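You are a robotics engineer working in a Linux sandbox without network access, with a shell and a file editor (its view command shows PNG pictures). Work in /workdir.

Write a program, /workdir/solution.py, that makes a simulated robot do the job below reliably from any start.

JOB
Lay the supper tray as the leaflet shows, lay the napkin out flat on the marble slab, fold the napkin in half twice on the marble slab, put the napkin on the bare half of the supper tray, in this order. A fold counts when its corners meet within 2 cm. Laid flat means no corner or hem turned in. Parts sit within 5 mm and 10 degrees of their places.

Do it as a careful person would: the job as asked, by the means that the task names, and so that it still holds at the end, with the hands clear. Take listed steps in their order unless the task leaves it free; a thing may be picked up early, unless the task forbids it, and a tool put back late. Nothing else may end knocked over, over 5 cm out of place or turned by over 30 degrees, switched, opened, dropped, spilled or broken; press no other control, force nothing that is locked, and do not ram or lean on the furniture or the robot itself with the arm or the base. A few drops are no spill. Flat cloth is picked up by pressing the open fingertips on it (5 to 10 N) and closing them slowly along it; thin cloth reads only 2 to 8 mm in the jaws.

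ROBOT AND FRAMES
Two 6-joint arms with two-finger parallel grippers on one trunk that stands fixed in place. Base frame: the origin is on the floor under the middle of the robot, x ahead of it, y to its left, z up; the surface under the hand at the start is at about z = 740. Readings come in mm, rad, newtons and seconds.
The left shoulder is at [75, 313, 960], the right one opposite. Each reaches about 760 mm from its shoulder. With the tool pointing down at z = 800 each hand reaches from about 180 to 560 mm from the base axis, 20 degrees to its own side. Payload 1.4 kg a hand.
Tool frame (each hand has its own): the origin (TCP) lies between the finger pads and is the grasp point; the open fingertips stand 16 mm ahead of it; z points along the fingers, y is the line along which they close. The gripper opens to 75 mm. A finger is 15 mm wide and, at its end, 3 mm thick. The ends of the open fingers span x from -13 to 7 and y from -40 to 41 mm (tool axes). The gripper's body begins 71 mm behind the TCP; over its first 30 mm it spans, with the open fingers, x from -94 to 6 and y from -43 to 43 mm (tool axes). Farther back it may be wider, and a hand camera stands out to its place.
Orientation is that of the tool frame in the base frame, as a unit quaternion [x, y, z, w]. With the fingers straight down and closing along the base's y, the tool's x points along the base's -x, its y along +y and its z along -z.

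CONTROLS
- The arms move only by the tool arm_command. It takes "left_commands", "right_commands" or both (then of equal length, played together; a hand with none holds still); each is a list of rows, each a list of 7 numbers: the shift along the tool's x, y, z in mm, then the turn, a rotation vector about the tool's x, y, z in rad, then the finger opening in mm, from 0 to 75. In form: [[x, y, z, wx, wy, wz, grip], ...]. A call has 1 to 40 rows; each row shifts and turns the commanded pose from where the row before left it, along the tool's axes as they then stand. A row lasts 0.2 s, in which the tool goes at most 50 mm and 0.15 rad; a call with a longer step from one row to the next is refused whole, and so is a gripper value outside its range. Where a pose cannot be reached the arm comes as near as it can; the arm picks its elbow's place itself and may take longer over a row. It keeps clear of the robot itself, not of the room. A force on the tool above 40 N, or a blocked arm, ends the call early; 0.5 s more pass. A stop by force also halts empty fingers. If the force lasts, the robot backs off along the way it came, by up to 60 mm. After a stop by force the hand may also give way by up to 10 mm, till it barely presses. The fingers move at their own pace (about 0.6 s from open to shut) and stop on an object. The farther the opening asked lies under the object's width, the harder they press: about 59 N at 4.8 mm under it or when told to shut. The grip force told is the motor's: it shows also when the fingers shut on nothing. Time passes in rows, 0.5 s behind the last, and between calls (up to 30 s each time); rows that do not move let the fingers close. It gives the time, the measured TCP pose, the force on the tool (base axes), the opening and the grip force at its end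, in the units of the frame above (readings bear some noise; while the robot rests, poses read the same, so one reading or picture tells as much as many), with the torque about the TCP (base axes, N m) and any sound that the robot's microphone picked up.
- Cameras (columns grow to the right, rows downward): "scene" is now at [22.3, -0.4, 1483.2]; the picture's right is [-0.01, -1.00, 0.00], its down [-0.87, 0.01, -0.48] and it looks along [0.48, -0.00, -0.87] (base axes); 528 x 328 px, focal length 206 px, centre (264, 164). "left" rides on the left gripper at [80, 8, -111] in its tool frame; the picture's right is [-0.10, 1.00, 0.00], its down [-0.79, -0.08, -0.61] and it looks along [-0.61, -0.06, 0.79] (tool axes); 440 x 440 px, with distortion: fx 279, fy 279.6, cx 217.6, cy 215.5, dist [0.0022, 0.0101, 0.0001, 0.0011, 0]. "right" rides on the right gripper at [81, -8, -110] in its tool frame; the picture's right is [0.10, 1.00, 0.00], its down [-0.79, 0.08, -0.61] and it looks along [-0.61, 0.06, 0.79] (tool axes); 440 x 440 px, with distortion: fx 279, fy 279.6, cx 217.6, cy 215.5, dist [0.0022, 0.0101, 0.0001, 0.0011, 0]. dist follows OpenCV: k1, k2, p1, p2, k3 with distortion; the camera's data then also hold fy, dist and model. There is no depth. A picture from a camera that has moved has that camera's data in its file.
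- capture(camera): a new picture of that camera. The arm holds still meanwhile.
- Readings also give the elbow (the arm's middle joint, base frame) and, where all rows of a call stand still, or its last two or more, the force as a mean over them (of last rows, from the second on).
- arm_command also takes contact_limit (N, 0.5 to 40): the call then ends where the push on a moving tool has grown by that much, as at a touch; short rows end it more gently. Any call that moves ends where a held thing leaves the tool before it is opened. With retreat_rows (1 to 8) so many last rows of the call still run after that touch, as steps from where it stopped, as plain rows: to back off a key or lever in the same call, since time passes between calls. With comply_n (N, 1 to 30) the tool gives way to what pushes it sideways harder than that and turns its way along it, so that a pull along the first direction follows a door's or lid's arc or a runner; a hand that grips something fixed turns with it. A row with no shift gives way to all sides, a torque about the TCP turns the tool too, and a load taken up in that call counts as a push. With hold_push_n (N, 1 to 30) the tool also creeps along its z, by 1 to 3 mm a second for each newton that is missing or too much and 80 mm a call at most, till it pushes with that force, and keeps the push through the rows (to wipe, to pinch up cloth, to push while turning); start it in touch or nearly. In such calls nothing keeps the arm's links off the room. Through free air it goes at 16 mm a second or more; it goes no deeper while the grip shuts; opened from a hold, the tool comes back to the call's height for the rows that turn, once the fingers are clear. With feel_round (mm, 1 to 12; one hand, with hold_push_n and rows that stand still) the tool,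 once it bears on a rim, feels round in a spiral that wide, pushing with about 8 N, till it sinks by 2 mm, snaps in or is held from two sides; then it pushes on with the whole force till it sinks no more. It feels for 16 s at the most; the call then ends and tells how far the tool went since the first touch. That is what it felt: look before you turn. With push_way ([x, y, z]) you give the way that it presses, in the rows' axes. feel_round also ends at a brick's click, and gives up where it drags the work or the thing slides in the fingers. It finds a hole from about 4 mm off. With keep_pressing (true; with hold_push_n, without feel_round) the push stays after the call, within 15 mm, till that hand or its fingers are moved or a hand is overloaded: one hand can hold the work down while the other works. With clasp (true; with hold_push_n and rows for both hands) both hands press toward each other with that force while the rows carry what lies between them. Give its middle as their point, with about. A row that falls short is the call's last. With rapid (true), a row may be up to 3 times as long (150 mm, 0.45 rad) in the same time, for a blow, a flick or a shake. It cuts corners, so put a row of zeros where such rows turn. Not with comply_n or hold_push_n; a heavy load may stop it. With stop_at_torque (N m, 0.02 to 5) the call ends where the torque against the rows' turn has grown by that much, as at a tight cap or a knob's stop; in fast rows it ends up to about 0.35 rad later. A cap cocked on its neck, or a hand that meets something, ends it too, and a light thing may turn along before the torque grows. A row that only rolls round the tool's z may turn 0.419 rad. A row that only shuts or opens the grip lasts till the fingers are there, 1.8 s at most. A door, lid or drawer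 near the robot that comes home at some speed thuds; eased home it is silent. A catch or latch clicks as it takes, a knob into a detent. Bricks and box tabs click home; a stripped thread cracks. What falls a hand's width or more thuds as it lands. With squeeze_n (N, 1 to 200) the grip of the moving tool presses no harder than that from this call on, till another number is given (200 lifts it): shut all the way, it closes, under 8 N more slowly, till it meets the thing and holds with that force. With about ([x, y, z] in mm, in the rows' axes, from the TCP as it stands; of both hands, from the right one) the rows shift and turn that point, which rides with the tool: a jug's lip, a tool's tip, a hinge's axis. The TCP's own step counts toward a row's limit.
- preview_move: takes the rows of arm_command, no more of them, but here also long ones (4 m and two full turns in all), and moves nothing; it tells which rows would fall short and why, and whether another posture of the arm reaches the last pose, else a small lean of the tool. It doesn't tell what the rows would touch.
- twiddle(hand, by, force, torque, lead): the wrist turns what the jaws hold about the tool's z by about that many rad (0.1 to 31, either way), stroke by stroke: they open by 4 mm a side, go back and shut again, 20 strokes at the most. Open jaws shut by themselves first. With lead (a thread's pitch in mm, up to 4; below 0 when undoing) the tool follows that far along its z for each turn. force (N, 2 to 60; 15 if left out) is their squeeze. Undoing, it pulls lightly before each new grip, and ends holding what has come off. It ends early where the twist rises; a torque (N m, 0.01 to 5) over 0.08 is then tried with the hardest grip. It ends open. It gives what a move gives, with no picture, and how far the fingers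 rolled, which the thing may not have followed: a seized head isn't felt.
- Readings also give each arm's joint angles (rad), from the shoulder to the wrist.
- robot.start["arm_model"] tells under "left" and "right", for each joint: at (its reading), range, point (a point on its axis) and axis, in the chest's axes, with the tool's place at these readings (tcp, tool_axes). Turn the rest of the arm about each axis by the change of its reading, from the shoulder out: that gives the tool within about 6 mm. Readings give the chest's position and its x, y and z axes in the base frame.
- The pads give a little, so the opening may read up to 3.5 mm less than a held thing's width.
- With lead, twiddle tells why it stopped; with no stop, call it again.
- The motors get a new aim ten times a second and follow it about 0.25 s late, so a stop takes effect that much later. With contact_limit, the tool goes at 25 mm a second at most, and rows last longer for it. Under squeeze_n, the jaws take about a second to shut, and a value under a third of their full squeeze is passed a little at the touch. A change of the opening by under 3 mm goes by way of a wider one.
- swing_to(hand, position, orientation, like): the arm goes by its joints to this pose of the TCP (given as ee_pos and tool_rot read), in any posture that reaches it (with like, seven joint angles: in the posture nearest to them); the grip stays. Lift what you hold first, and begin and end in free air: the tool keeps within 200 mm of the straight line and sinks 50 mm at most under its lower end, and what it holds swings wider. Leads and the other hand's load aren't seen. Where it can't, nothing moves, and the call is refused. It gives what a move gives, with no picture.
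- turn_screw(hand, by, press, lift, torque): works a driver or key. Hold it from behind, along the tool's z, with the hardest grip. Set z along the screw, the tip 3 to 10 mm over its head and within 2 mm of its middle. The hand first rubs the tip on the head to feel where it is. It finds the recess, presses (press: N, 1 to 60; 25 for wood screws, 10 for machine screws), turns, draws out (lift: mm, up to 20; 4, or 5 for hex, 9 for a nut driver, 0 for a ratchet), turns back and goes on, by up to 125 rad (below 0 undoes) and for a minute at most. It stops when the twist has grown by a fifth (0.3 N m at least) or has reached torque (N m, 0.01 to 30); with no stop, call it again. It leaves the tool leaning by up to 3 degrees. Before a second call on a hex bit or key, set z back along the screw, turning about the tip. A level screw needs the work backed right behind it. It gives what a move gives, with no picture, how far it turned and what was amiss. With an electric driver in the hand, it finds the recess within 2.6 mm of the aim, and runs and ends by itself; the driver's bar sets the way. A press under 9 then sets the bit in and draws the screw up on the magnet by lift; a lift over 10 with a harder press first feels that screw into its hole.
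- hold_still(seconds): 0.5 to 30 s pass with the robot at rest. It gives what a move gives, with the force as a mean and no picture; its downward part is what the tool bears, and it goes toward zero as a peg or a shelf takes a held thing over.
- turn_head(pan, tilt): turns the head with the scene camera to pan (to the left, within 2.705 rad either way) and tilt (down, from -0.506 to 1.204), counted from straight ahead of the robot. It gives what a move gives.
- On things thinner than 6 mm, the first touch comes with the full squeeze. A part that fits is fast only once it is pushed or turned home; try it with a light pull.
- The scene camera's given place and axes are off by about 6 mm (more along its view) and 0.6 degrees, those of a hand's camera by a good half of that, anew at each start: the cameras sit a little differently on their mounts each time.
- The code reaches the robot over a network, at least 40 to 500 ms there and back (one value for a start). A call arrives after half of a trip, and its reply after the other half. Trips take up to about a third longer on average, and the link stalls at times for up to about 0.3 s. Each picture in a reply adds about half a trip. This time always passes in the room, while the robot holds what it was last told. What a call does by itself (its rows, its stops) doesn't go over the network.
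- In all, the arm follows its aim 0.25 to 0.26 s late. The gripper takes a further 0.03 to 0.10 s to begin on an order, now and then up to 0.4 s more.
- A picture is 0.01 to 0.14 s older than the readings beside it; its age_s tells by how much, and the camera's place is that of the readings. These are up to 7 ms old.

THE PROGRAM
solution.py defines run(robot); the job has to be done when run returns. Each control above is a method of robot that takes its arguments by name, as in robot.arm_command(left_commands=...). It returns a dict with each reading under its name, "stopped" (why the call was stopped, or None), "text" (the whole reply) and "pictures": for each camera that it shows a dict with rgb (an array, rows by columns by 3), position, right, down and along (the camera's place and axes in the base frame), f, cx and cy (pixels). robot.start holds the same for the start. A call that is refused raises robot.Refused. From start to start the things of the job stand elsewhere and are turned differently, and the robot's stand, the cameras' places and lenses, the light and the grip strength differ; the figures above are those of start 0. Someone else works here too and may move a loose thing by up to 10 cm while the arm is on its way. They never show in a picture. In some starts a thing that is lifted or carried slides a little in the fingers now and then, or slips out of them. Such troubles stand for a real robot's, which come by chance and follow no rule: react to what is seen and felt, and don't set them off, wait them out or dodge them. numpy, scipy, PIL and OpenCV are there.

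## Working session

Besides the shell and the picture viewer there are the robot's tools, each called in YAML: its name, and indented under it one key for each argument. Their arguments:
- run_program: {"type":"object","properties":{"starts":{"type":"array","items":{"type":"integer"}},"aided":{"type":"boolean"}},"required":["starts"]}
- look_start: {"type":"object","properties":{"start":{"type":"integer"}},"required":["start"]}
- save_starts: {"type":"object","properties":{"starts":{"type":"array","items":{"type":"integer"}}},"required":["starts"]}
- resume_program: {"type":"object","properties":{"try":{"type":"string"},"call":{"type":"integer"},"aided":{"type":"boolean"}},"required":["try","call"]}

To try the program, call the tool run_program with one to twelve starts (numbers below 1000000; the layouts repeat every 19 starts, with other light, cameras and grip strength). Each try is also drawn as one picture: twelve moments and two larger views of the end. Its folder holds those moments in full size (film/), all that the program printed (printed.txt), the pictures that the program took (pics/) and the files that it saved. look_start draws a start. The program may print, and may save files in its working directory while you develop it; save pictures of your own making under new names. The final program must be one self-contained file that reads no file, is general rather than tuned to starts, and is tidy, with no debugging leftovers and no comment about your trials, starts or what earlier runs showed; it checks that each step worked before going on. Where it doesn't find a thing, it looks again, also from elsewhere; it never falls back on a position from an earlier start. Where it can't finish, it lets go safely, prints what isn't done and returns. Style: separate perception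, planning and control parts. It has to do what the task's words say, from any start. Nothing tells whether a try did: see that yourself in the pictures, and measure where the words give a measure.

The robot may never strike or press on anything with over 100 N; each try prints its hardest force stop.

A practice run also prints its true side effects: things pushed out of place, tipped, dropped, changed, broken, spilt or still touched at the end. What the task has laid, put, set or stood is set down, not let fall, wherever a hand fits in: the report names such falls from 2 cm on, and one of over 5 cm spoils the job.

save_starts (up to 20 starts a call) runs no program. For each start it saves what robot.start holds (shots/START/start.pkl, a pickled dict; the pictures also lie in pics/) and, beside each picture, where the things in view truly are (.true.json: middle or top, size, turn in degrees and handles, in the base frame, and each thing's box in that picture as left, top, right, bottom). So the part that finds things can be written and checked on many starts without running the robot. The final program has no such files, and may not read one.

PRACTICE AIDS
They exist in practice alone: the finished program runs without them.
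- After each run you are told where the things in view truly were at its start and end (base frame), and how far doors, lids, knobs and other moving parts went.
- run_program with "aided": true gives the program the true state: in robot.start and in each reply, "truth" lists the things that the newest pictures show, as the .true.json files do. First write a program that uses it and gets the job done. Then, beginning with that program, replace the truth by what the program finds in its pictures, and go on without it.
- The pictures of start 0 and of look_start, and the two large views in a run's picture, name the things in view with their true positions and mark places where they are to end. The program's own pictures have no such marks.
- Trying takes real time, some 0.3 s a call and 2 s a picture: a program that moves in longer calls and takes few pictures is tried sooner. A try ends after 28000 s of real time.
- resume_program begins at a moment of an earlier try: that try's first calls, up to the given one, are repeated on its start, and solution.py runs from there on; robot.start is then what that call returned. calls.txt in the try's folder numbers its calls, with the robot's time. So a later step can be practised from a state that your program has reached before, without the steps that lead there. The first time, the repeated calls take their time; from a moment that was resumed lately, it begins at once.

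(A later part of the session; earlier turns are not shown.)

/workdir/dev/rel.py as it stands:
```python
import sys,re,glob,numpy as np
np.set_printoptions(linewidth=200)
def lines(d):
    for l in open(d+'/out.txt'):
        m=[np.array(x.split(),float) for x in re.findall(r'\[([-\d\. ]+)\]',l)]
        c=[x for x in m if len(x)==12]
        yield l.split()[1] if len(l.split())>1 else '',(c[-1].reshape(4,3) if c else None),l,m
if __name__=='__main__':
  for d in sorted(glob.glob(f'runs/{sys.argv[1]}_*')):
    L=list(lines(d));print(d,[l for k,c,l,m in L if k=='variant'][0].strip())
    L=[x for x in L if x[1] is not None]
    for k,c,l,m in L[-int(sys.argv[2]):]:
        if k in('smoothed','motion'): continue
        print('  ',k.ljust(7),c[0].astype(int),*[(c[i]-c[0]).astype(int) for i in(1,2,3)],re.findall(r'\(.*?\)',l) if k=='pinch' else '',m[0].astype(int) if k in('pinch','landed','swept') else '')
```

```bash
cd /workdir; cat dev/p3_napkin.py; cat dev/p9z_job.py; cat dev/x_full.py dev/x_cloth.py b.sh; cat dev/st.py
```

```text
# ======================================================================================
# Perception: the napkin
# ======================================================================================

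NAPKIN_SIDE = 288.0
CHECKS, CHECK_PITCH = 12, 23.3      # whole dark checks along a side, and their spacing


class Napkin:
    """The napkin's outline from above, and its four outermost corners, anticlockwise from the near right one."""

    def __init__(self, views, middle, tray, reach=260):
        grid = Grid(middle - reach, middle + reach)
        points = grid.points(middle[2] + 3)
        red, seen = mosaic(views, points, lambda view: view.redness)
        red = seen * (red - np.median(red[seen & (np.abs(red) < 0.12)]))
        self.tray = tray
        cloth = self.cover(views, red, points, 1)
        outlines = cv2.findContours(cloth, cv2.RETR_EXTERNAL, cv2.CHAIN_APPROX_NONE)[0]
        outline = max(outlines, key=cv2.contourArea, default=None)
        if outline is None or cv2.contourArea(outline) < 5000:
            raise Trouble("the napkin is not in view")
        self.grid, self.area, self.pattern = grid, cv2.contourArea(outline), blur(cloth_shade(red), 1.5)
        self.looks = cloth_looks(red, cloth, 1)
        self.all_seen = cv2.erode(np.uint8(seen), disc(4))[outline[:, 0, 1], outline[:, 0, 0]].mean() > 0.94
        self.outline = at_height(grid.place(outline[:, 0]), TABLE_Z)
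        self.hull = at_height(grid.place(cv2.convexHull(outline)[:, 0]), TABLE_Z)
        self.corners = widest_four(self.hull)
        self.middle = self.corners.mean(0)
        self.weave = Weave(grid, red, self.frame())

    def cover(self, views, red, points, step):
        """1 where the napkin lies, on a grid of that step. The tray is as red as its stripes, but more yellow."""
        yellow, _ = mosaic(views, points, lambda view: view.warmth - view.redness - view.model.white @ [1, -1])
        tray = (self.tray.distance(points) < 14) & (yellow > 0.22)
        cloth = np.uint8(red > np.where(tray, 0.55, 0.1)) & cv2.dilate(np.uint8(red > 0.6), disc(22 // step))
        return cv2.morphologyEx(cv2.erode(cloth, disc(1 // step)), cv2.MORPH_CLOSE, disc(12 // step))

    def box(self):
        return Box((self.hull.min(0) + self.hull.max(0)) / 2, np.ptp(self.hull, axis=0) / 2 + [-10, -10, 55])

    def edge(self, start, end, low, high):
        """A point and the direction of the outline between low and high mm along the way from start to end."""
        ahead = unit(end - start)
        inward = np.cross(UP, ahead) * np.sign(np.cross(ahead, self.middle - start)[2])
        along, across = (self.outline - start) @ ahead, (self.outline - start) @ inward
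        stops = np.linspace(low, high, 24)
        depth = np.array([across[np.abs(along - stop) < 4].min(initial=99) for stop in stops])
        slope = np.median((depth[12:] - depth[:12]) / (stops[12] - stops[0]))
        return start + np.median(depth - slope * stops) * inward, unit(ahead + slope * inward)

    def frame(self):
        """Where the corners would be if the four sides ran straight on."""
        sides = zip(self.corners, np.roll(self.corners, -1, 0))
        lines = [self.edge(a, b, 0.08 * norm(b - a), 0.92 * norm(b - a)) for a, b in sides]
        return np.array([crossing(*lines[k - 1], *lines[k]) for k in range(4)])

    def hem_point(self, corner, toward, distance):
        """The point of the edge at that distance from a corner, and the way inward there."""
        if self.weave.is_whole():
            return self.weave.hem_point(corner, toward, distance)
        start, end, other = self.corners[[corner, toward, (2 * corner - toward) % 4]]
        point, ahead = self.edge(start, end, max(distance - 25, 4), distance + 35)
        meeting = crossing(point, ahead, *self.edge(start, other, 4, 40))
        inward = np.cross(UP, ahead) * np.sign(np.cross(end - start, self.middle - start)[2])
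        return point + (distance + np.clip((meeting - point) @ ahead, -6, 6)) * ahead, inward

    def dents(self):
        """How far the outline stays from each corner of the weave, and from each of its hems."""
        rim = np.array([[self.weave.place(at) for at in row] for row in np.linspace(self.weave.corners, np.roll(self.weave.corners, -1, 0), 13)])
        gaps = norm(rim[:, :, None] - self.outline).min(-1)
        return gaps[0], gaps[2:-2].max(0)

    def sides(self):
        frame = self.frame()
        return norm(np.roll(frame, -1, 0) - frame)

    def is_spread(self):
        return self.weave.is_whole() and self.dents()[1].max() < 14 and self.sides()[0] > 275

    def evenness(self, corner, *distances):
        """How plainly the checks show on the way in from a corner: about 0.45 where the cloth is smooth."""
        frame = self.frame()
        ways = unit(frame[[(corner + 1) % 4, corner - 1]] - frame[corner])
        patch = Grid([-24, -24], [24, 24]).points(0).reshape(-1, 3)
        shades = sample(self.pattern, self.grid.pixel(frame[corner] + np.outer(distances, unit(ways.sum(0)))[:, None] + patch))
        shades = unit(shades - shades.mean(1, keepdims=True)) / len(patch) ** 0.5
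        return np.abs(shades @ np.exp(2j * np.pi * patch @ self.weave.ways.T / CHECK_PITCH ** 2)).min()

    def is_folded(self, times):
        wanted = np.tile([NAPKIN_SIDE / 2, NAPKIN_SIDE / times], 2) + 2
        return np.abs(self.sides() - wanted).max() < 20 and min(self.evenness(corner, 65, 85) for corner in (times, 2)) > 0.2

    def shortfall(self, corner, toward, flat, times):
        """How far the top layer stays inside the outline beside a corner, the outline's point there, and the way inward.

        flat is the weave as it was before the napkin was folded so many times."""
        hems = flat.corners[3 * corner - 3] * [-1, 1] if times == 1 else flat.corners[1] * [1, -1]
        expected = self.weave.number(self.frame().mean(0)) + [2.95, 2.9 if times == 2 else 6.2 * (2 * corner - 3)]
        number = hems + np.round(expected - hems) + unit(flat.corners[toward] - flat.corners[corner])
        point, inward = self.hem_point(corner, toward, CHECK_PITCH + 4)
        return (self.weave.place(number) - point) @ inward, point, inward

    def still_lies(self, view, corner):
        """Whether the view shows cloth where that corner lay."""
        patch = self.frame()[corner] + 30 * unit(self.middle - self.frame()[corner])
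        red, seen = mosaic([view], Grid(patch - 20, patch + 20, 2).points(), lambda view: view.redness)
        return seen.mean() > 0.3 and (red[seen] > 0.5).mean() > 0.1

    def glimpse(self, view, ahead, spin, shift):
        """Points on and around the cloth that a hand sees ahead of it, moved back by a motion, and their shades."""
        points = self.grid.points(TABLE_Z + 3)[::2, ::2]
        now = points @ spin.T + shift
        red, seen = mosaic([view], now, lambda view: view.redness)
        red = seen * (red - np.median(view.redness[(view.clear > 0) & (np.abs(view.redness) < 0.12)]))
        seen = cv2.erode(np.uint8(seen), disc(3)) & cv2.dilate(np.uint8(self.looks[::2, ::2] > 1), disc(20)) > 0
        seen &= ((now - view.tool[0] - view.tool[1] @ TIPS) @ ahead > 12) & (norm(now - view.place) < 1.9 * (view.place[2] - TABLE_Z))
        some = slice(None, None, seen.sum() // 600 + 1)
        return points[seen][some], cloth_looks(red, self.cover([view], red, now, 2), 2)[seen][some]

    def misfit(self, places, shades, pivot, tried):
        """How ill the shades fit under each tried motion: a shift in x and y, and a turn about the pivot."""
        fits = []
        for part in np.array_split(tried, 16):
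            before = (places - pivot - at_height(part, 0)[:, None]) @ about(UP, part[:, 2]) + pivot
            fits.append(np.abs(sample(self.looks, self.grid.pixel(before)) - shades).mean(1))
        return np.concatenate(fits) + 0.02 * ((tried / [30, 30, 0.1]) ** 2).sum(1)

    def motion(self, views, ahead, spin, shift, reach=11):
        """Renews the turn and shift that the cloth has made, by its checks and its edge, within reach of the known one."""
        glimpses = [self.glimpse(view, ahead, spin, shift) for view in views]
        glimpses = [(places, shades) for places, shades in glimpses if len(places) > 240]
        if not glimpses:
            return spin, shift
        pivot, best = np.vstack([places for places, _ in glimpses]).mean(0), np.zeros(3)
        for steps, count in (([3.6, 3.6, 0.015 + reach / 3000], int(reach / 3.6)), ([0.6, 0.6, 0.005], 3)):
            tried = best + np.array(combinations(*[np.arange(-n, n + 1) for n in (count, count, 4)])).T * steps
            best = tried[sum(self.misfit(*glimpse, pivot, tried) for glimpse in glimpses).argmin()]
        more = about(UP, best[2])
        return spin @ more, shift + spin @ (pivot + at_height(best, 0) - more @ pivot)


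class Weave:
    """The whole dark checks of the top layer, numbered away from the robot and to the left."""

    def __init__(self, grid, red, frame):
        soft = blur(np.minimum(red, 0.7), 3)
        points = at_height(grid.place(np.argwhere((soft == cv2.dilate(soft, disc(7))) & (soft > 0.42))[:, ::-1]), TABLE_Z)
        if not len(points):
            raise Trouble("the napkin's checks are not in view")
        ways = self.ways = CHECK_PITCH * unit([frame[1] + frame[2] - frame[0] - frame[3], frame[2] + frame[3] - frame[0] - frame[1]])
        reached = [norm(points - frame.mean(0)).argmin()]
        numbers = [np.zeros(2)]
        for check, number in zip(reached, numbers):
            for step in np.vstack([np.eye(2), -np.eye(2)]):
                misses = norm(points - points[check] - step @ ways)
                if misses.min() < 6 and misses.argmin() not in reached:
                    reached.append(misses.argmin())
                    numbers.append(number + step)
        self.points, self.numbers = points[reached], np.array(numbers)
        self.numbers -= [max(range(1 - CHECKS, 1), key=lambda first: ((line >= first) & (line < first + CHECKS)).sum())
                         for line in self.numbers.T]
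        self.count = ((self.numbers >= 0) & (self.numbers < CHECKS)).all(1).sum()
        (near, far), (right, left) = [self.hems(grid, soft, axis) for axis in (0, 1)]
        self.corners = np.array([[near, right], [far, right], [far, left], [near, left]])

    def hems(self, grid, soft, axis):
        """The numbers of two opposite hems: one lies half a pitch out, the other runs through a further row of checks."""
        low, high = [sample(soft, grid.pixel([self.place(np.roll([row, along], axis)) for along in range(CHECKS)])).mean()
                     for row in (-0.85, CHECKS - 0.15)]
        return (-0.95, CHECKS - 0.5) if low > high else (-0.5, CHECKS - 0.05)

    def is_whole(self):
        return self.count > CHECKS * (CHECKS - 1) + 4

    def number(self, point):
        return self.numbers[0] + self.ways @ (point - self.points[0]) / CHECK_PITCH ** 2

    def place(self, number):
        """Where the cloth at these numbers would lie if it ran on flat from the inner checks nearby."""
        offsets = self.numbers - number
        far = norm(offsets) + 9 * ((self.numbers < 1) | (self.numbers > CHECKS - 2)).any(1)
        weights = np.exp(-(far - far.min()) ** 2 / 8)[:, None]
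        return np.linalg.lstsq(np.c_[offsets, 1 + 0 * far] * weights, self.points * weights, rcond=None)[0][2]

    def hem_point(self, corner, toward, distance):
        along = unit(self.corners[toward] - self.corners[corner])
        point, further = [self.place(self.corners[corner] + along * (distance / CHECK_PITCH + more)) for more in (0, 3)]
        return point, np.cross(UP, unit(further - point)) * (1 if toward == (corner + 1) % 4 else -1)


def cloth_shade(redness):
    """0 on the marble, 0.4 on the napkin's pink stripes and 1 on its dark checks."""
    return np.interp(redness, [0.03, 0.14, 0.7], [0, 0.4, 1])


def cloth_looks(redness, cover, step):
    """The shade, raised all over the napkin so that its edge counts for more than its checks."""
    return blur(cover * (1.5 + cloth_shade(redness)), 1.5 / step)


def crossing(first, first_way, second, second_way):
    sine = np.cross(first_way, second_way)[2]
    return first + first_way * np.cross(second - first, second_way)[2] / (sine if abs(sine) > 0.05 else np.inf)


def widest_four(hull):
    """The four points of a convex outline that span the largest area."""
    height = np.cross((hull[None] - hull[:, None])[:, :, None], (hull[None] - hull[:, None])[:, None])[..., 2]
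    a, c = np.unravel_index((height.max(2) - height.min(2)).argmax(), height.shape[:2])
    corners = hull[[a, height[a, c].argmin(), c, height[a, c].argmax()]]
    return np.roll(corners, -corners.sum(1).argmin(), 0)


# ======================================================================================
# The job as a whole
# ======================================================================================

# The first pictures: the hand's bearing, reach, height, roll, tilt and opening.
SURVEY = {"right": [(45, 300, 985, 0, 0, 75), (30, 400, 930, 60, 0, 75), (60, 380, 985, -20, 15, 0), (75, 380, 960, -70, 0, 75),
                    (55, 330, 930, 20, -8, 0), (15, 280, 985, 40, 0, 75), (0, 260, 985, 0, 0, 75)],
          "left": [(70, 250, 985, 0, 0, 0), (52, 370, 985, -10, 12, 0), (40, 390, 950, -75, 0, 75), (30, 250, 985, 0, 0, 0),
                   (15, 380, 985, 0, 15, 0), (-5, 400, 930, 70, 0, 75), (-25, 250, 985, 0, 0, 0), (-45, 400, 950, 50, 0, 75),
                   (-25, 340, 890, 0, -15, 75), (10, 330, 990, -60, 0, 75)]}


def survey(hands):
    """Looks over the table with both hands and calibrates the arms by these pictures."""
    calibration, views = Calibration([arm.model for arm in hands.both]), []
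    hands.travel(hands.left, hands.polar(hands.left, *SURVEY["left"][0][:5]), 0)
    for arm in (hands.right, hands.left):
        own = []
        for *pose, opening in SURVEY[arm.side]:
            hands.travel(arm, hands.polar(arm, *pose), opening)
            own.append(arm.look())
            calibration.add(own[-1])
        calibration.tips[arm.side] = find_fingertips([view for view in own if view.opening > 70])
        arm.model.white = find_white(own)
        views += own
    calibration.solve()
    table = Table(views)
    calibration.decks = [table.board, Box(table.tray.middle - 7 * UP, [160, 105, 4], table.tray.axes)]
    calibration.solve((2, 1.2, 0.8, 0.6, 0.6, 0.6))
    DEV.note('models', **{a.side: dict(errors=a.model.errors) for a in hands.both})  #D
    return Table(views), views


def run(robot):
    hands = Hands(robot)
    undone = ["lay the tray", "lay the napkin flat", "fold it twice", "put it on the tray", "check the tray"]
    try:
        table, views = survey(hands)
        tray_work = TrayWork(hands, table, views)
        tray_work.lay_all()
        undone.pop(0)
        napkin_work = NapkinWork(hands, table, tray_work.tray)
        napkin_work.lay_flat()
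        undone.pop(0)
        napkin_work.fold_twice()
        undone.pop(0)
        tray_work.check_all()
        napkin_work.put_on(tray_work.tray)
        undone.pop(0)
        tray_work.check_all()
    except (Trouble, robot.Refused) as trouble:
        print(f"Not done: {', '.join(undone)} ({trouble})")
    finally:
        hands.withdraw()
    finish(hands, tray_work)  #D

n=ticket()
NapkinWork.V=dict(fence=n%2,z2=(25,31)[n//2%2])
before(TrayWork,'lay_all',lambda s:P('variant',n))

def run(robot):
    H,W=setup(robot);P('variant',n);W.lay_flat();W.fold_twice();W.put_on(W.tray);quiet(H)
cd /workdir/dev; cat p[0-9]*.py x_base.py "$@" devlog.py > ../solution.py; python3 -m py_compile ../solution.py; date
rm -rf /workdir/tmp/lock*
import sys,re,glob,numpy as np;sys.path.insert(0,'/workdir/dev')
from rel import lines
f=lambda v:'('+','.join(str(int(x)) for x in v)+')'
R=[]
for d in glob.glob(f'runs/{sys.argv[1]}_*'):
    L=list(lines(d));v=([int(l.split()[-1]) for k,c,l,m in L if k=='variant']+[0])[0];o=f'v{v} {d[14:]}:';flat=False
    for k,c,l,m in L:
        if c is not None: C=c
        if k=='LOOK' and not flat: o+=' '+l.split()[-2]
        if k=='TROUBLE': o+=' !'+l.split('TROUBLE')[1].strip()[:28]
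        if k=='pinch' and flat: o+=' p'+'/'.join(re.findall(r'\((.*?),',l))
        if k=='STAGE':
            s=l.split()[2]
            if s=='flat':
                flat=True;m_=C.mean(0);a=np.arctan2(*(C-m_)[:,1::-1].T)%(2*np.pi);I=np.argsort(a);o+=' z'+f(C[I,2])+'\n    '
                continue
            c=C[I]
            if s=='fold1': o+=f' F1 {f(c[1]-c[0])}{f(c[2]-c[3])}'
            else: o+=f' {s} '+''.join(f(c[i,:2]-c[0,:2]) for i in(1,2,3))+f'={np.linalg.norm(c[:,None]-c,axis=2).max():.0f}'
    R.append((v,o))
for v,o in sorted(R): print(o)
```

```bash
cd /workdir; cat dev/x_base.py; for s in 330 331 311; do echo == $s; grep -E "GAPS|even|smoothed|STAGE|TROUBLE|carry" runs/047_start$s/out.txt | cut -c1-200 | tail -32; done
```

```text
def P(*a):
    print(DEV.calls(),*a,file=open('out.txt','a'))
def begin(robot,resume=None):
    truth()
    if robot.start['time_s']<1:
        H=Hands(robot);H.table,H.views=survey(H);return H
    import pickle
    now=robot.start;Lg=pickle.load(open(f'/workdir/runs/{resume}/log.pkl','rb'));robot.start=Lg[0][2];H=Hands(robot)
    for p in robot.start['pictures'].values(): p['rgb']=cv2.imdecode(p['rgb'],1)
    for a in H.both:
        a.read(now);a.aim=a.q;a.grip=a.opening if a.opening>4 else 0.
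        a.model.errors=[kw for n,kw,r in Lg if n=='note:models'][-1][a.side]['errors']
    for l in Lg[:40]: TR.update({t['name']:t for t in l[2].get('truth') or [] if t['name'] not in TR})
    return H
TR={}
def truth():
    TR.update({t['name']:t for t in DEV.truth or []});return TR
def ticket():
    import os
    for n in range(99):
        try: os.mkdir(f'/workdir/tmp/lock{n}');return n
        except FileExistsError: pass
def cors(): return np.array(truth()['napkin']['own_corners'])
def plog(*t): P(*t,cors().ravel().astype(int)-[0,0,740]*4,truth()['napkin']['lies_open'],truth()['napkin']['top_z'])
def after(cls,name,f):
    old=getattr(cls,name)
    def new(s,*a,**k):
        r=old(s,*a,**k);f(s,r,*a);return r
    new.__name__=name;setattr(cls,name,new)
def quiet(H):
    try:
        for a,b in((H.left,20),(H.right,0)): H.travel(a,H.polar(a,b,430,1250,0,120))
    except Exception as e: P('quiet',e)
def yaw_of(x): return int(np.degrees(wrap(heading(x.axes()[:,1])-np.pi/2)))
def tp(arms): return np.array([a.tips()+a.miss()-[0,0,740] for a in arms]).ravel().round().astype(int)
def before(cls,name,f):
    old=getattr(cls,name)
    def new(s,*a,**k):
        f(s,*a);return old(s,*a,**k)
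    new.__name__=name;setattr(cls,name,new)
after(Hands,'pinch',lambda s,r,arms,*a:plog('pinch',[(float(x.opening),yaw_of(x),int(np.degrees(np.arcsin(-x.pose()[1][2,0])))) for x in arms],tp(arms)))
def looked(s,r,*a):
    DEV.note('napkin',count=len(s.views),slab=a[0] if a and a[0] is not None else s.middle);plog('LOOK',round(r.area/288**2,2),r.sides().astype(int),r.weave.count,np.round(r.dents()).ravel().astype(int) if r.weave.is_whole() else '');r.true=cors()
after(NapkinWork,'look',looked)
before(Hands,'let_go',lambda s,arms,*a:plog('landed',tp(arms),[yaw_of(a) for a in arms],np.round([a.miss() for a in arms]).ravel()))
before(Hands,'glide',lambda s,arms,o,*a:plog('swept',tp(arms)) if o[0][2]==25 else 0)
after(Hands,'smooth',lambda s,r,*a:plog('smoothed'))
def watched(N,motions,goals,arms):
    o=[]
    for g,(R,t) in zip(goals,motions):
        k=norm(N.true-g).argmin();o+=list((R@N.true[k]+t-cors()[k])[:2])
    plog('watch',np.round(o).astype(int),tp(arms))
NM=dict(cup='pudding cup',bottle='cream bottle',shaker='cinnamon shaker',spoon='pudding spoon')
def tc(item):
    t=truth()[NM[item.name]];return np.array(t['centre'])+(0 if item.stands else 28.5*way(np.radians(t['yaw'])))
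def ie(item,pose): return f"err {pose[0]-tc(item)} tilt {np.degrees(np.arccos(pose[1][2,2])):.0f}/{truth()[NM[item.name]]['tilt']}"
def ts(item):
    t=truth()['supper tray'];return (tc(item)-t['centre'])@about(UP,np.radians(t['yaw']+90))+[0,0,12]-item.seat
def se(item,target): return f"seen {item.pose[0]-target[0]} true {ts(item)}"

def side(H,c):
    try:
        q=plan_close_view(H.left.model,H.left.aim,c,[],[],H.room(H.left,75));H.travel(H.left,q[0],75);H.left.look()
    except Exception as e: P('side',e)
def setup(robot,resume=None):
    H=begin(robot,resume)
    if not hasattr(H,'table'):
        T=truth();t=np.array(T['supper tray']['centre']);tb=H.table=Table.__new__(Table);B=Box
        tb.tray=B(t,[170,115,11]);tb.slab=B(t+[15,330,-12],[200,200,0]);tb.board=B(at_height(T['serving board']['centre'],745),[135,80,5],about(UP,np.radians(T['serving board']['yaw']+90)));tb.leaflet=B(t+[350,330,120],[148,210,1],about([0,1,0],-1.1));tb.wall=B(t+[0,1125,0],[2000,200,2000]);tb.unknown=B(t-[0,830,0],[600,500,160])
    items=make_items();tray=Tray(H.table.tray,items)
    H.solids=[i.solid(tray.seat(i)) for i in items]+tray.solids()+H.table.solids()
    return H,NapkinWork(H,H.table,tray)
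after(NapkinWork,'lay_flat',lambda *a:P('STAGE flat'))
def finish(H,W):
    for it in W.items: P('END',it.name,ts(it),truth()[NM[it.name]]['tilt'],truth()[NM[it.name]]['yaw'])
    quiet(H)
== 330
113 smoothed [535 432   8 251 427  12 259 134  10 535 155  14] 0.96 754.0
117 STAGE flat
149 smoothed [450 441   2 440 443   2 457 158   4 460 167  15] 0.5 755.0
154 STAGE fold1
154 GAPS [-14.  -2. -11.  -6.]
154 STAGE even1
174 STAGE fold2
179 smoothed [458 461   1 447 461   2 442 464   8 460 443   6] 0.26 765.0
183 STAGE ironed True
183 GAPS [-1. 15.]
183 even 15 [ 0. -1.] [458 461   1 447 461   2 442 464   8 460 443   6] 0.26 765.0
188 TROUBLE stroke a hand was stopped
192 TROUBLE stroke the napkin can't be reached there
196 GAPS [ 1. 22.]
196 even 22 [ 0. -1.] [451 476   1 440 475   1 436 476   2 467 436   1] 0.26 767.0
203 smoothed [453 476   1 442 476   1 439 476   2 465 459   4] 0.26 763.0
207 GAPS [-2.  9.]
207 even 9 [ 0. -1.] [453 476   1 442 476   1 439 476   2 465 459   4] 0.26 763.0
207 TROUBLE stroke the napkin can't be reached there
208 TROUBLE stroke the napkin can't be reached there
212 STAGE even2
227 STAGE tray [-17.    6.5  -8. ] [168.7 149.5 147.2 163.8]
227 GAPS [-3. -2.]
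227 STAGE even3
== 331
105 STAGE flat
111 smoothed [548 253  15 281 269  14 249  -6  12 518 -21  14] 0.95 755.0
148 smoothed [476 259   6 464 259   3 418 -22  13 427 -21   9] 0.51 755.0
153 STAGE fold1
153 GAPS [ -8.   3. -11.  -0.]
153 STAGE even1
170 STAGE fold2
176 smoothed [473 258   4 460 257   2 454 268   9 469 250   4] 0.26 778.0
180 STAGE ironed True
180 GAPS [-0. 10.]
180 even 10 [-0. -1.] [473 258   4 460 257   2 454 268   9 469 250   4] 0.26 778.0
185 smoothed [471 264   4 459 263   2 452 274   5 466 257   3] 0.26 778.0
189 GAPS [ 1. 16.]
189 even 16 [ 0. -1.] [471 264   4 459 263   2 452 274   5 466 257   3] 0.26 778.0
195 smoothed [470 269   6 458 267   3 451 278   4 464 261   9] 0.25 779.0
199 GAPS [-1. 11.]
199 even 11 [ 0. -1.] [470 269   6 458 267   3 451 278   4 464 261   9] 0.25 779.0
205 smoothed [469 275   6 457 273   3 450 283   4 462 268   8] 0.26 779.0
209 STAGE even2
228 STAGE tray [ -5.5 -12.5  -8. ] [189.4 183.9 137.2 137.1]
228 GAPS [-1. 17.]
228 even 17 [-0. -1.] [ 365 -137   15  353 -140   12  345 -132   15  361 -154   16] 0.25 777.0
235 smoothed [ 366 -137   13  354 -140   11  346 -133   11  360 -149   14] 0.25 777.0
240 GAPS [-4. 11.]
240 even 11 [-0. -1.] [ 366 -137   13  354 -140   11  346 -133   11  360 -149   14] 0.25 777.0
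247 smoothed [ 364 -129   14  352 -132   11  344 -125   13  358 -143   13] 0.25 777.0
252 GAPS [-1.  9.]
252 even 9 [ 0. -1.] [ 364 -129   14  352 -132   11  344 -125   13  358 -143   13] 0.25 777.0
259 smoothed [ 362 -121   14  351 -124   11  342 -118   12  355 -134   12] 0.25 777.0
264 STAGE even3
== 311
108 smoothed [520 425   1 248 419  15 247 133   4 533 150  11] 0.95 755.0
112 smoothed [520 425   1 240 420  12 247 133   4 533 150  11] 0.96 752.0
116 STAGE flat
122 smoothed [532 427   1 248 418  12 257 132   5 544 149  11] 0.97 752.0
157 smoothed [441 412   1 446 411   5 444 120   6 446 128   7] 0.5 761.0
162 STAGE fold1
162 GAPS [-1.  3.  2. -2.]
162 STAGE even1
179 STAGE fold2
185 smoothed [466 434   1 472 429   1 472 423  17 481 413  16] 0.26 776.0
189 STAGE ironed True
189 GAPS [ 1. 11.]
189 even 11 [-0. -1.] [466 434   1 472 429   1 472 423  17 481 413  16] 0.26 776.0
195 smoothed [467 441   1 472 437   1 473 433  18 483 422   7] 0.26 776.0
199 GAPS [ 0. 16.]
199 even 16 [-0. -1.] [467 441   1 472 437   1 473 433  18 483 422   7] 0.26 776.0
205 smoothed [466 444   1 471 440   1 473 443  12 475 432   3] 0.26 769.0
209 GAPS [0. 6.]
209 even 6 [-0. -1.] [466 444   1 471 440   1 473 443  12 475 432   3] 0.26 769.0
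215 smoothed [466 446   1 471 442   1 474 448   1 477 439   1] 0.25 765.0
219 STAGE even2
238 STAGE tray [ 5.5 -4.  -8. ] [139.  141.6 164.7 148. ]
238 GAPS [-3.  7.]
238 even 7 [ 0. -1.] [347  28   9 353  22   9 356  25  10 362  14   9] 0.25 774.0
244 smoothed [347  27   9 352  22   9 356  25   9 365  17   9] 0.26 773.0
248 GAPS [-1.  8.]
248 even 8 [ 0. -1.] [347  27   9 352  22   9 356  25   9 365  17   9] 0.26 773.0
253 TROUBLE stroke a hand was stopped
263 smoothed [349  16   9 355  10   9 360  14   9 368   8   9] 0.26 771.0
268 GAPS [0. 5.]
268 STAGE even3
```

```bash
cd /workdir/dev; cat sv.py; python3 sv.py 047 fold1 105 175 1.2 6; cp ../tmp/a.png ../tmp/b.png; python3 sv.py 047 fold2,ironed 110 110 1.1 6
```

```text
# sv.py NNN stage[:k] half_x half_y zoom cols [starts] : overviews at a stage with true corners
from cache import *
n,st=sys.argv[1:3];hx,hy=map(int,sys.argv[3:5]);z=float(sys.argv[5]);ims=[]
for r in runs(n):
    if sys.argv[7:] and r[9:] not in sys.argv[7:]: continue
    if not os.path.exists(f'/workdir/runs/{r}/log.pkl'): continue
    A=overviews(r);fl=[o for o in A if o['stage']=='flat']
    if not fl: continue
    C=fl[0]['C'];I=np.argsort(S.heading(C-C.mean(0))%(2*np.pi));N=napkin(fl[0]);W=np.array([N.weave.place(c) for c in N.weave.corners])
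    off=((W[2]-C[I[0]])+(W[0]-C[I[2]]))/2;off[2]=0
    for s in st.split(','):
        O=[o for o in A if o['stage']==s.split(':')[0]]
        if not O: continue
        o=O[int((s+':0').split(':')[1])];im=cv2.imdecode(o['rgb'],1);im=cv2.resize(top(im[260-hx:260+hx,260-hy:260+hy]),None,fx=z,fy=z,interpolation=cv2.INTER_CUBIC)
        for nm,c,col in zip('ABCD',o['C'][I],[(0,0,255),(0,160,0),(0,0,0),(255,0,255)]):
            c=c+off;e=o['eye'][0];c=e+(c-e)*(o['m'][2]+3-e[2])/(c[2]-e[2]);p=tuple(np.int32((np.array([hx,hy])-(c-o['m'])[:2])[::-1]*z).tolist());cv2.circle(im,p,2,col,-1);cv2.putText(im,nm,(p[0]+2,p[1]-2),0,.35,col)
        cv2.putText(im,r[9:],(3,im.shape[0]-4),0,.5,(0,0,255));ims.append(im)
save(ims,int(sys.argv[6]))
```

View /workdir/tmp/b.png

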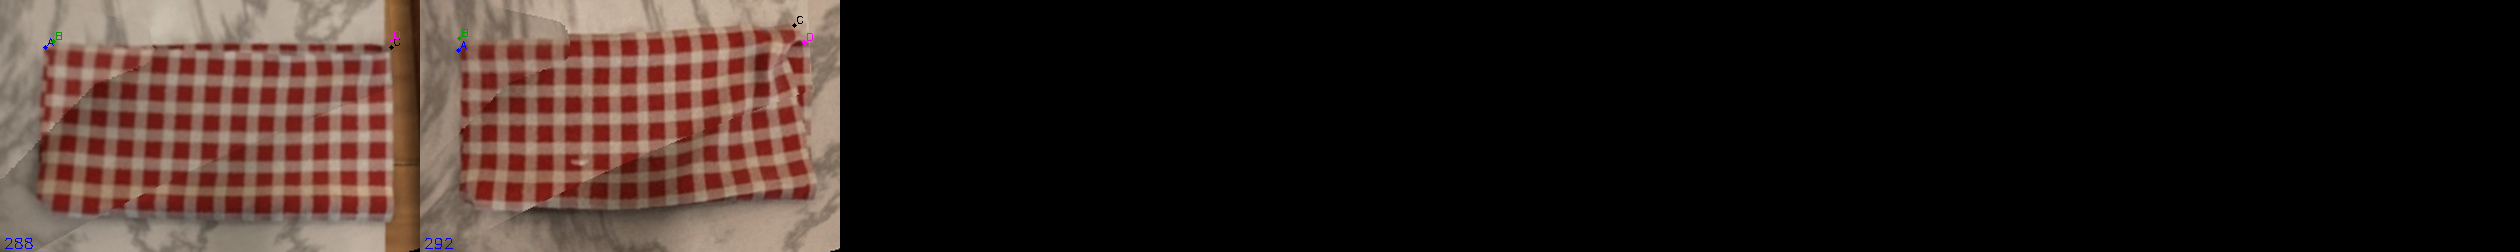

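View /workdir/tmp/a.png

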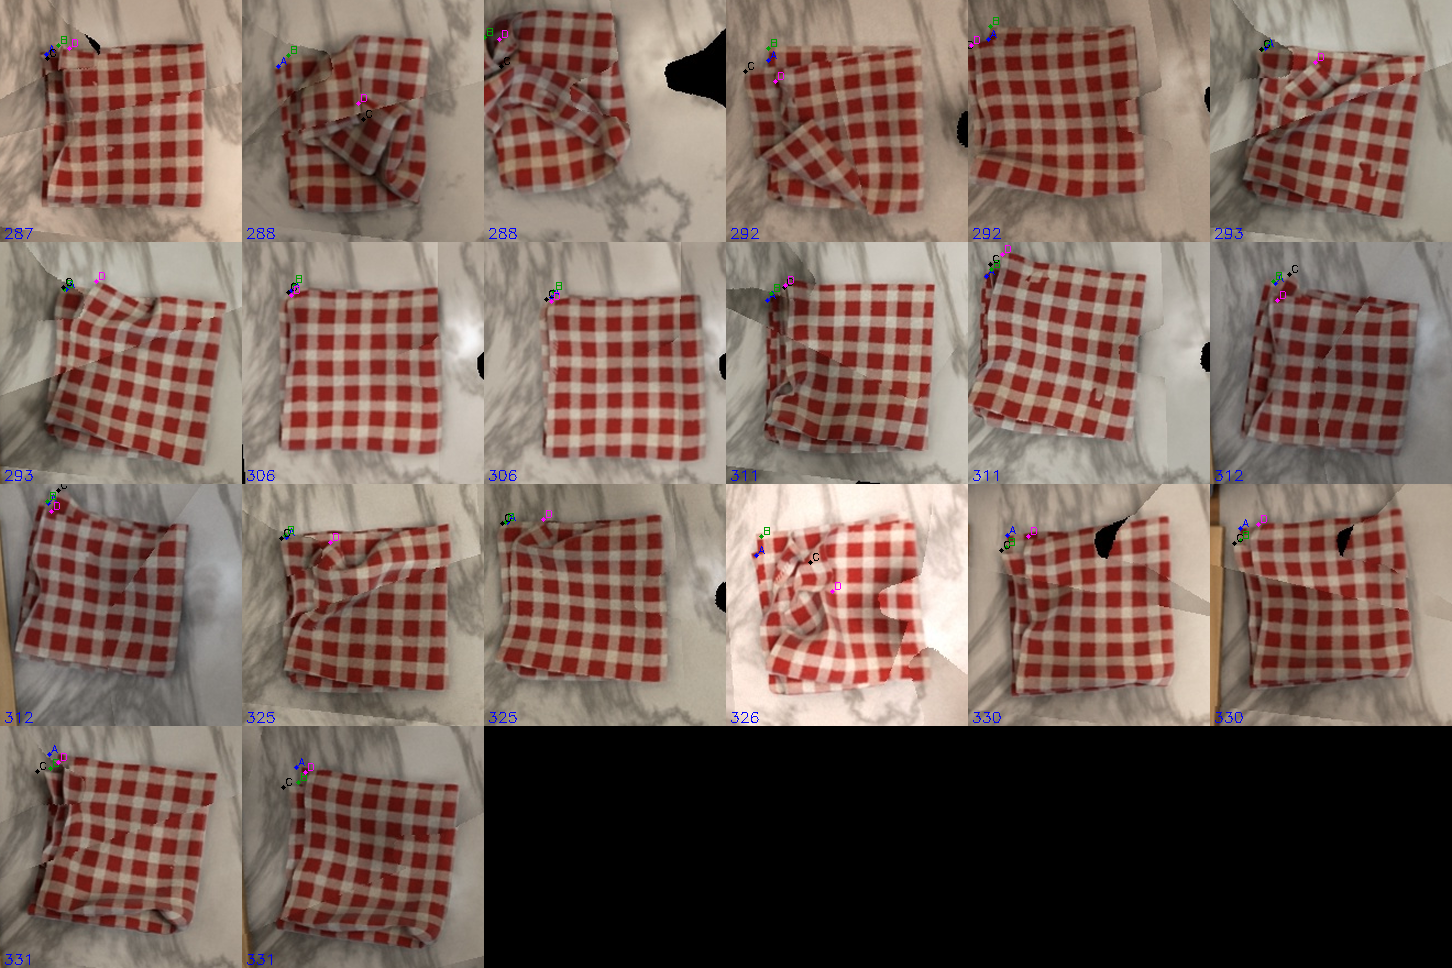

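```bash
cd /workdir/dev; python3 sv.py 047 even1 105 175 1.3 4; cp ../tmp/a.png ../tmp/b.png; cd ..; python3 dev/st.py 044; python3 dev/f1.py 047 1; python3 dev/f1.py 047 2
```

```text
v0 236: 0.32 0.4 0.87 0.93 0.94 z(5,15,4,13)
     p1.7/1.7 F1 (-14,11,-1)(7,4,3) p3.1 fold2 (-14,11)(-20,15)(-25,8)=28 ironed (-14,12)(-18,15)(-20,12)=24 p2.4 tray (-17,8)(-22,10)(-21,3)=24
v1 255: 0.32 0.43 0.78 0.88 0.88 0.94 z(3,18,1,10)
     p1.9/1.6 F1 (5,-5,0)(-3,-1,8) p1.9 fold2 (4,-12)(4,-7)(11,-38)=40 ironed (5,-13)(8,-6)(14,-39)=41 p2.6 tray (5,-13)(3,-10)(9,-46)=47
v2 254: 0.32 0.42 0.95 0.97 0.97 z(1,17,1,10)
     p1.9/1.7 F1 (-4,13,0)(3,6,8) p3.1 fold2 (-3,10)(-1,7)(-2,3)=10 ironed (-3,10)(0,8)(0,5)=10 p2.2 tray (-4,8)(0,5)(1,2)=9
v3 274: 0.32 0.45 0.83 0.97 z(2,16,1,11)
     p1.6/1.8 F1 (2,1,0)(7,2,9) p3.8 fold2 (2,1)(-2,4)(-10,-4)=16 ironed (2,1)(-1,5)(-5,1)=8 p2.0 tray (0,2)(-4,3)(-7,-6)=11
v4 211: 0.32 0.38 0.93 0.96 z(18,15,2,17)
     p1.8/1.7 F1 (-10,5,1)(7,6,1) p2.7 fold2 (-9,3)(-2,2)(-21,-16)=27 ironed (-10,4)(1,1)(-18,-19)=28 p3.5 tray (-9,2)(3,2)(-6,-13)=18
v5 273: 0.32 0.41 0.86 0.96 0.96 z(5,13,2,14)
     p1.5/1.8 F1 (-1,4,0)(11,3,4) p3.0 fold2 (-1,6)(-1,0)(-16,-2)=23 ironed (0,6)(1,2)(-7,2)=11 p2.1 tray (-3,5)(-1,0)(-4,-16)=22
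v6 235: 0.32 0.43 0.86 0.94 z(11,15,17,10)
     p1.7/2.0 F1 (-6,11,0)(9,1,8) p7.0 !the cloth is wedged between  p3.8 fold2 (-6,8)(-9,10)(-30,5)=34 ironed (-5,8)(-7,13)(-12,6)=22 p2.8 tray (-4,6)(-4,9)(-9,3)=20
v7 212: 0.32 0.42 0.87 0.9 0.95 z(10,15,12,19)
     p1.5/1.5 F1 (-77,2,0)(38,33,-7)
v8 217: 0.32 0.42 0.86 0.94 0.95 z(6,15,1,15)
     p1.6/1.8 F1 (4,-2,0)(11,5,3) p2.9 fold2 (4,-2)(0,-10)(-11,-7)=24 ironed (3,-2)(1,-2)(-4,-3)=11 p1.8 tray (3,-1)(2,-4)(-1,-9)=11
v9 216: 0.32 0.41 0.92 0.87 0.94 z(5,15,5,17)
     p1.5/1.8 F1 (-12,8,-2)(4,3,3) p9.8 !the cloth is wedged between  p2.2 fold2 (-11,4)(-22,11)(-14,-10)=25 ironed (-11,3)(-19,14)(-9,-9)=25 p2.5 tray (-12,2)(-25,13)(-9,-14)=31
v10 230: 0.32 0.39 0.94 0.96 0.97 z(2,16,1,16)
     p1.5/1.8 F1 (-9,12,0)(-2,11,11) p2.5 fold2 (-9,9)(-4,9)(-13,3)=16 ironed (-9,10)(2,9)(-3,3)=13 p2.2 tray (-9,6)(0,1)(-3,-2)=11
v11 231: 0.32 0.42 0.91 0.96 z(9,15,1,21)
     p1.5/1.8 F1 (2,4,1)(-2,1,3) p2.7 fold2 (3,3)(-5,9)(-13,-2)=17 ironed (3,3)(-4,9)(-2,4)=10 p2.0 tray (1,3)(-6,3)(-2,-5)=9
v0 330L 1.6,92,0 p(0,18,17) w(6,1) w(6,3) tip(-24,-8,13) l(-23,8,29) o(-6,5,0) r(-6,5,0)b(1,2) s(-10,2,0)
v1 288L 1.7,89,0 p(1,16,15) w(1,3) w(2,2) tip(-16,-17,14) l(-16,-3,28) o(7,-8,-1) r(7,-8,-1)b(0,0) s(5,-6,0) s(5,-5,0)
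v2 292L 1.6,93,0 p(0,13,15) w(1,1) w(2,-1) tip(-14,-9,8) l(-13,0,22) o(12,1,-4) r(12,1,-4)b(1,1) s(12,1,-3) s(12,1,-3)
v3 325L 1.8,94,0 p(3,7,16) w(4,1) w(3,2) tip(-24,1,10) l(-20,5,25) o(1,1,1) r(1,1,1)b(1,2) s(0,2,1)
v4 326L 1.5,94,0 p(0,5,20) w(0,1) w(1,1) tip(-19,-14,12) l(-20,-12,31) o(17,-17,11) r(17,-8,-6)b(0,0) s(18,-9,-2)
v5 311L 1.7,92,0 p(2,13,17) w(1,4) w(0,1) tip(-22,-7,17) l(-22,5,33) o(3,4,11) r(3,4,11)b(0,0) s(5,-1,4)
v6 293L 1.6,-91,5 p(-1,15,18) w(-2,8) w(-3,5) tip(-29,-8,14) l(-25,7,30) o(-3,5,1) r(-3,5,1)b(0,1) s(-1,2,1)
v7 312L 1.6,-92,0 p(0,0,24) w(-1,8) w(-2,6) tip(-29,-6,16) l(-28,-5,38) o(-1,-1,1) r(-1,-1,1)b(0,0) s(2,2,0)
v8 331L 1.4,83,0 p(2,8,14) w(-1,-3) w(-1,-1) tip(-23,-3,7) l(-22,5,21) o(-5,1,-3) r(-5,1,-3)b(2,2) s(-12,-2,-3)
v9 287L 1.6,93,0 p(2,-1,23) w(3,3) w(3,3) tip(-28,-11,15) l(-23,-17,37) o(5,-12,3) r(6,-12,3)b(1,-1) s(7,-13,3)
v10 306L 1.9,89,0 p(4,4,19) w(2,0) w(1,0) tip(-24,-4,13) l(-21,-1,30) o(7,-2,0) r(7,-2,0)b(0,0) s(6,-2,0)
v11 307L 1.8,93,0 p(1,11,16) w(1,1) w(1,-1) tip(-15,-1,10) l(-15,8,26) o(8,4,-2) r(8,4,-2)b(1,1) s(8,5,-2)
v0 330R 1.8,95,35 p(4,-26,14) w(2,-10) w(2,-7) tip(-31,10,7) l(-33,-14,26) o(-2,-14,-7) r(-2,-14,-7)b(0,0) s(-3,-9,-11)
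v1 288R 1.7,91,34 p(-3,-14,11) w(-3,-7) w(-3,-3) tip(-41,21,5) l(-46,6,14) o(-6,3,3) r(-6,3,3)b(1,-4) s(-5,0,-1) s(-3,-3,-1)
v2 292R 1.6,94,45 p(4,-25,16) w(-5,9) w(-6,-1) tip(-41,24,4) l(-37,4,23) o(-15,0,3) r(3,1,1)b(1,-1) s(17,6,-5) s(15,8,1)
v3 325R 2.0,93,35 p(5,-27,1) w(-2,-8) w(-1,-2) tip(-43,23,2) l(-36,-5,2) o(-15,-3,9) r(-15,-3,9)b(2,-2) s(-3,-2,7)
v4 326R 1.5,92,40 p(-5,-15,10) w(-1,-10) w(-3,-9) tip(-41,11,4) l(-35,2,-9) o(-31,2,-10) r(-31,2,-9)b(0,-2) s(13,6,7)
v5 311R 1.7,93,40 p(-4,-16,8) w(-4,-8) w(-5,-2) tip(-35,19,10) l(-41,3,18) o(0,-9,-3) r(0,-9,-3)b(1,1) s(-2,-8,-1)
v6 293R 1.9,86,10 p(5,-24,2) w(-2,-1) w(0,-2) tip(-40,19,11) l(-36,-5,12) o(-13,-1,9) r(-13,-1,9)b(0,0) s(-4,-2,5)
v7 312R 1.6,84,10 p(3,-19,10) w(1,3) w(1,1) tip(-46,21,20) l(-40,2,31) o(-41,10,35) r(24,16,3)b(0,-1) s(29,17,0)
v8 331R 1.8,82,10 p(-3,-30,5) w(-2,-3) w(-3,-4) tip(-31,17,4) l(-32,-13,9) o(-11,-9,1) r(-11,-9,1)b(1,0) s(-9,-3,4)
v9 287R 1.8,92,34 p(17,-27,9) w(0,-6) w(0,-6) tip(-50,34,18) l(-32,10,26) o(-12,3,20) r(-4,4,2)b(0,-1) s(1,4,0)
v10 306R 1.9,87,35 p(6,-12,-1) w(-4,-10) w(-2,-6) tip(-41,31,10) l(-36,18,9) o(-4,25,9) r(-4,25,9)b(2,0) s(10,6,2)
v11 307R 1.8,93,40 p(3,-29,10) w(-4,-11) w(-5,2) tip(-41,20,6) l(-39,-11,13) o(-9,-3,21) r(7,-3,1)b(1,-3) s(40,11,-3)
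v0 330L 2.3,3,0 p(49,-5,6) w(2,-5) w(0,-2) tip(-67,-37,25) l(-34,-46,51)(-24,-35,55) o(-4,-21,8) r(-4,-21,8)(-17,3,8)b(0,0) s(2,-18,5)(-16,3,7) s(12,-17,3)(-14,0,1)
v1 288L 2.2,55,-4 p(36,-8,-6) w(3,-5) w(4,-2) tip(-48,-46,23) l(-36,-84,38)(-44,-89,28) o(-38,-74,39) r(-38,-74,39)(-48,-79,30)b(0,0) s(-19,-55,36)(-37,-48,26) s(6,-33,39)(-14,-33,28)
v2 292L 2.4,-3,0 p(34,-17,1) w(2,-8) w(3,-5) tip(-56,-33,28) l(-25,-42,47)(1,-11,33) o(-19,-36,37) r(-21,-8,26)(-9,21,-3)b(0,0) s(-15,-3,19)(-9,23,-3) s(-7,12,7)(-10,24,-2) s(-8,10,11)(-10,25,-2) s(-9,10,8)(-10,24,-2) s(-11,8,10)(-12,24,-2)
v3 325L 2.0,3,0 p(55,-16,1) w(1,-4) w(-1,2) tip(-66,-27,31) l(-13,-38,23)(-11,-34,58) o(-6,-40,2) r(-6,-40,2)(-4,3,6)b(0,0) s(-2,-43,2)(-2,2,6) s(3,-33,2)(-1,4,2) s(6,-32,1)(1,4,1) s(12,-46,1)(2,5,0)
v4 326L 2.2,28,0 p(30,-5,-6) w(2,-1) w(1,0) tip(-45,-53,22) l(-27,-71,30)(-2,-55,49) o(-29,-68,21) r(-29,-68,22)(-7,-49,25)b(0,0) s(-20,-45,34)(7,-3,15) s(7,-6,17)(12,2,12)
v5 311L 2.3,0,0 p(57,-21,-4) w(1,-5) w(0,-1) tip(-60,-38,25) l(-5,-46,51)(-1,-44,42) o(8,-19,15) r(8,-19,15)(4,-19,19)b(0,1) s(16,-21,15)(6,-11,16) s(16,-19,6)(6,-8,17) s(9,-12,2)(7,-1,11) s(11,-7,0)(8,2,0)
v6 293L 2.2,-6,0 p(55,-2,13) w(-1,-5) w(1,-2) tip(-61,-32,31) l(-15,-60,21)(-9,-23,53) o(-8,-48,6) r(-8,-48,6)(-2,3,2)b(0,0) s(0,-48,4)(-1,3,2) s(10,-27,4)(2,3,1) s(10,-15,3)(2,3,1) s(7,-39,68)(1,4,0) s(1,14,0)(15,2,0)
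v7 312L 2.3,-6,0 p(49,-17,3) w(-5,2) w(-3,2) tip(-68,-31,30) l(-22,-39,47)(-9,1,18) o(-19,-6,25) r(-19,-6,25)(10,-11,5)b(0,0) s(-11,-5,18)(12,-7,7) s(-2,-5,12)(13,-8,4) s(2,-6,11)(13,-8,4) s(4,-6,12)(14,-8,4)
v8 331L 2.4,-2,0 p(62,-21,8) w(-2,0) w(-2,3) tip(-76,-36,17) l(-15,-52,35)(-21,-40,40) o(-6,-10,1) r(-6,-10,1)(-22,3,12)b(0,1) s(-2,-9,0)(-21,6,5) s(-3,-8,-1)(-21,6,1) s(-4,-9,3)(-20,5,-2) s(-5,-8,2)(-20,4,-2)
v9 287L 2.2,-3,0 p(46,-31,-2) w(1,-4) w(1,-3) tip(-67,-32,25) l(-15,-49,42)(3,-23,40) o(-7,-26,31) r(-7,-26,31)(-11,-5,19)b(0,0) s(-7,-13,21)(-4,-7,18)
v10 306L 2.9,-3,0 p(49,-24,11) w(2,-2) w(1,3) tip(-70,-32,28) l(-24,-43,58)(-11,-34,60) o(-6,-3,9) r(-6,-3,9)(-2,2,1)b(0,1) s(-4,-1,5)(-2,5,0) s(-6,1,3)(-1,3,0)
```

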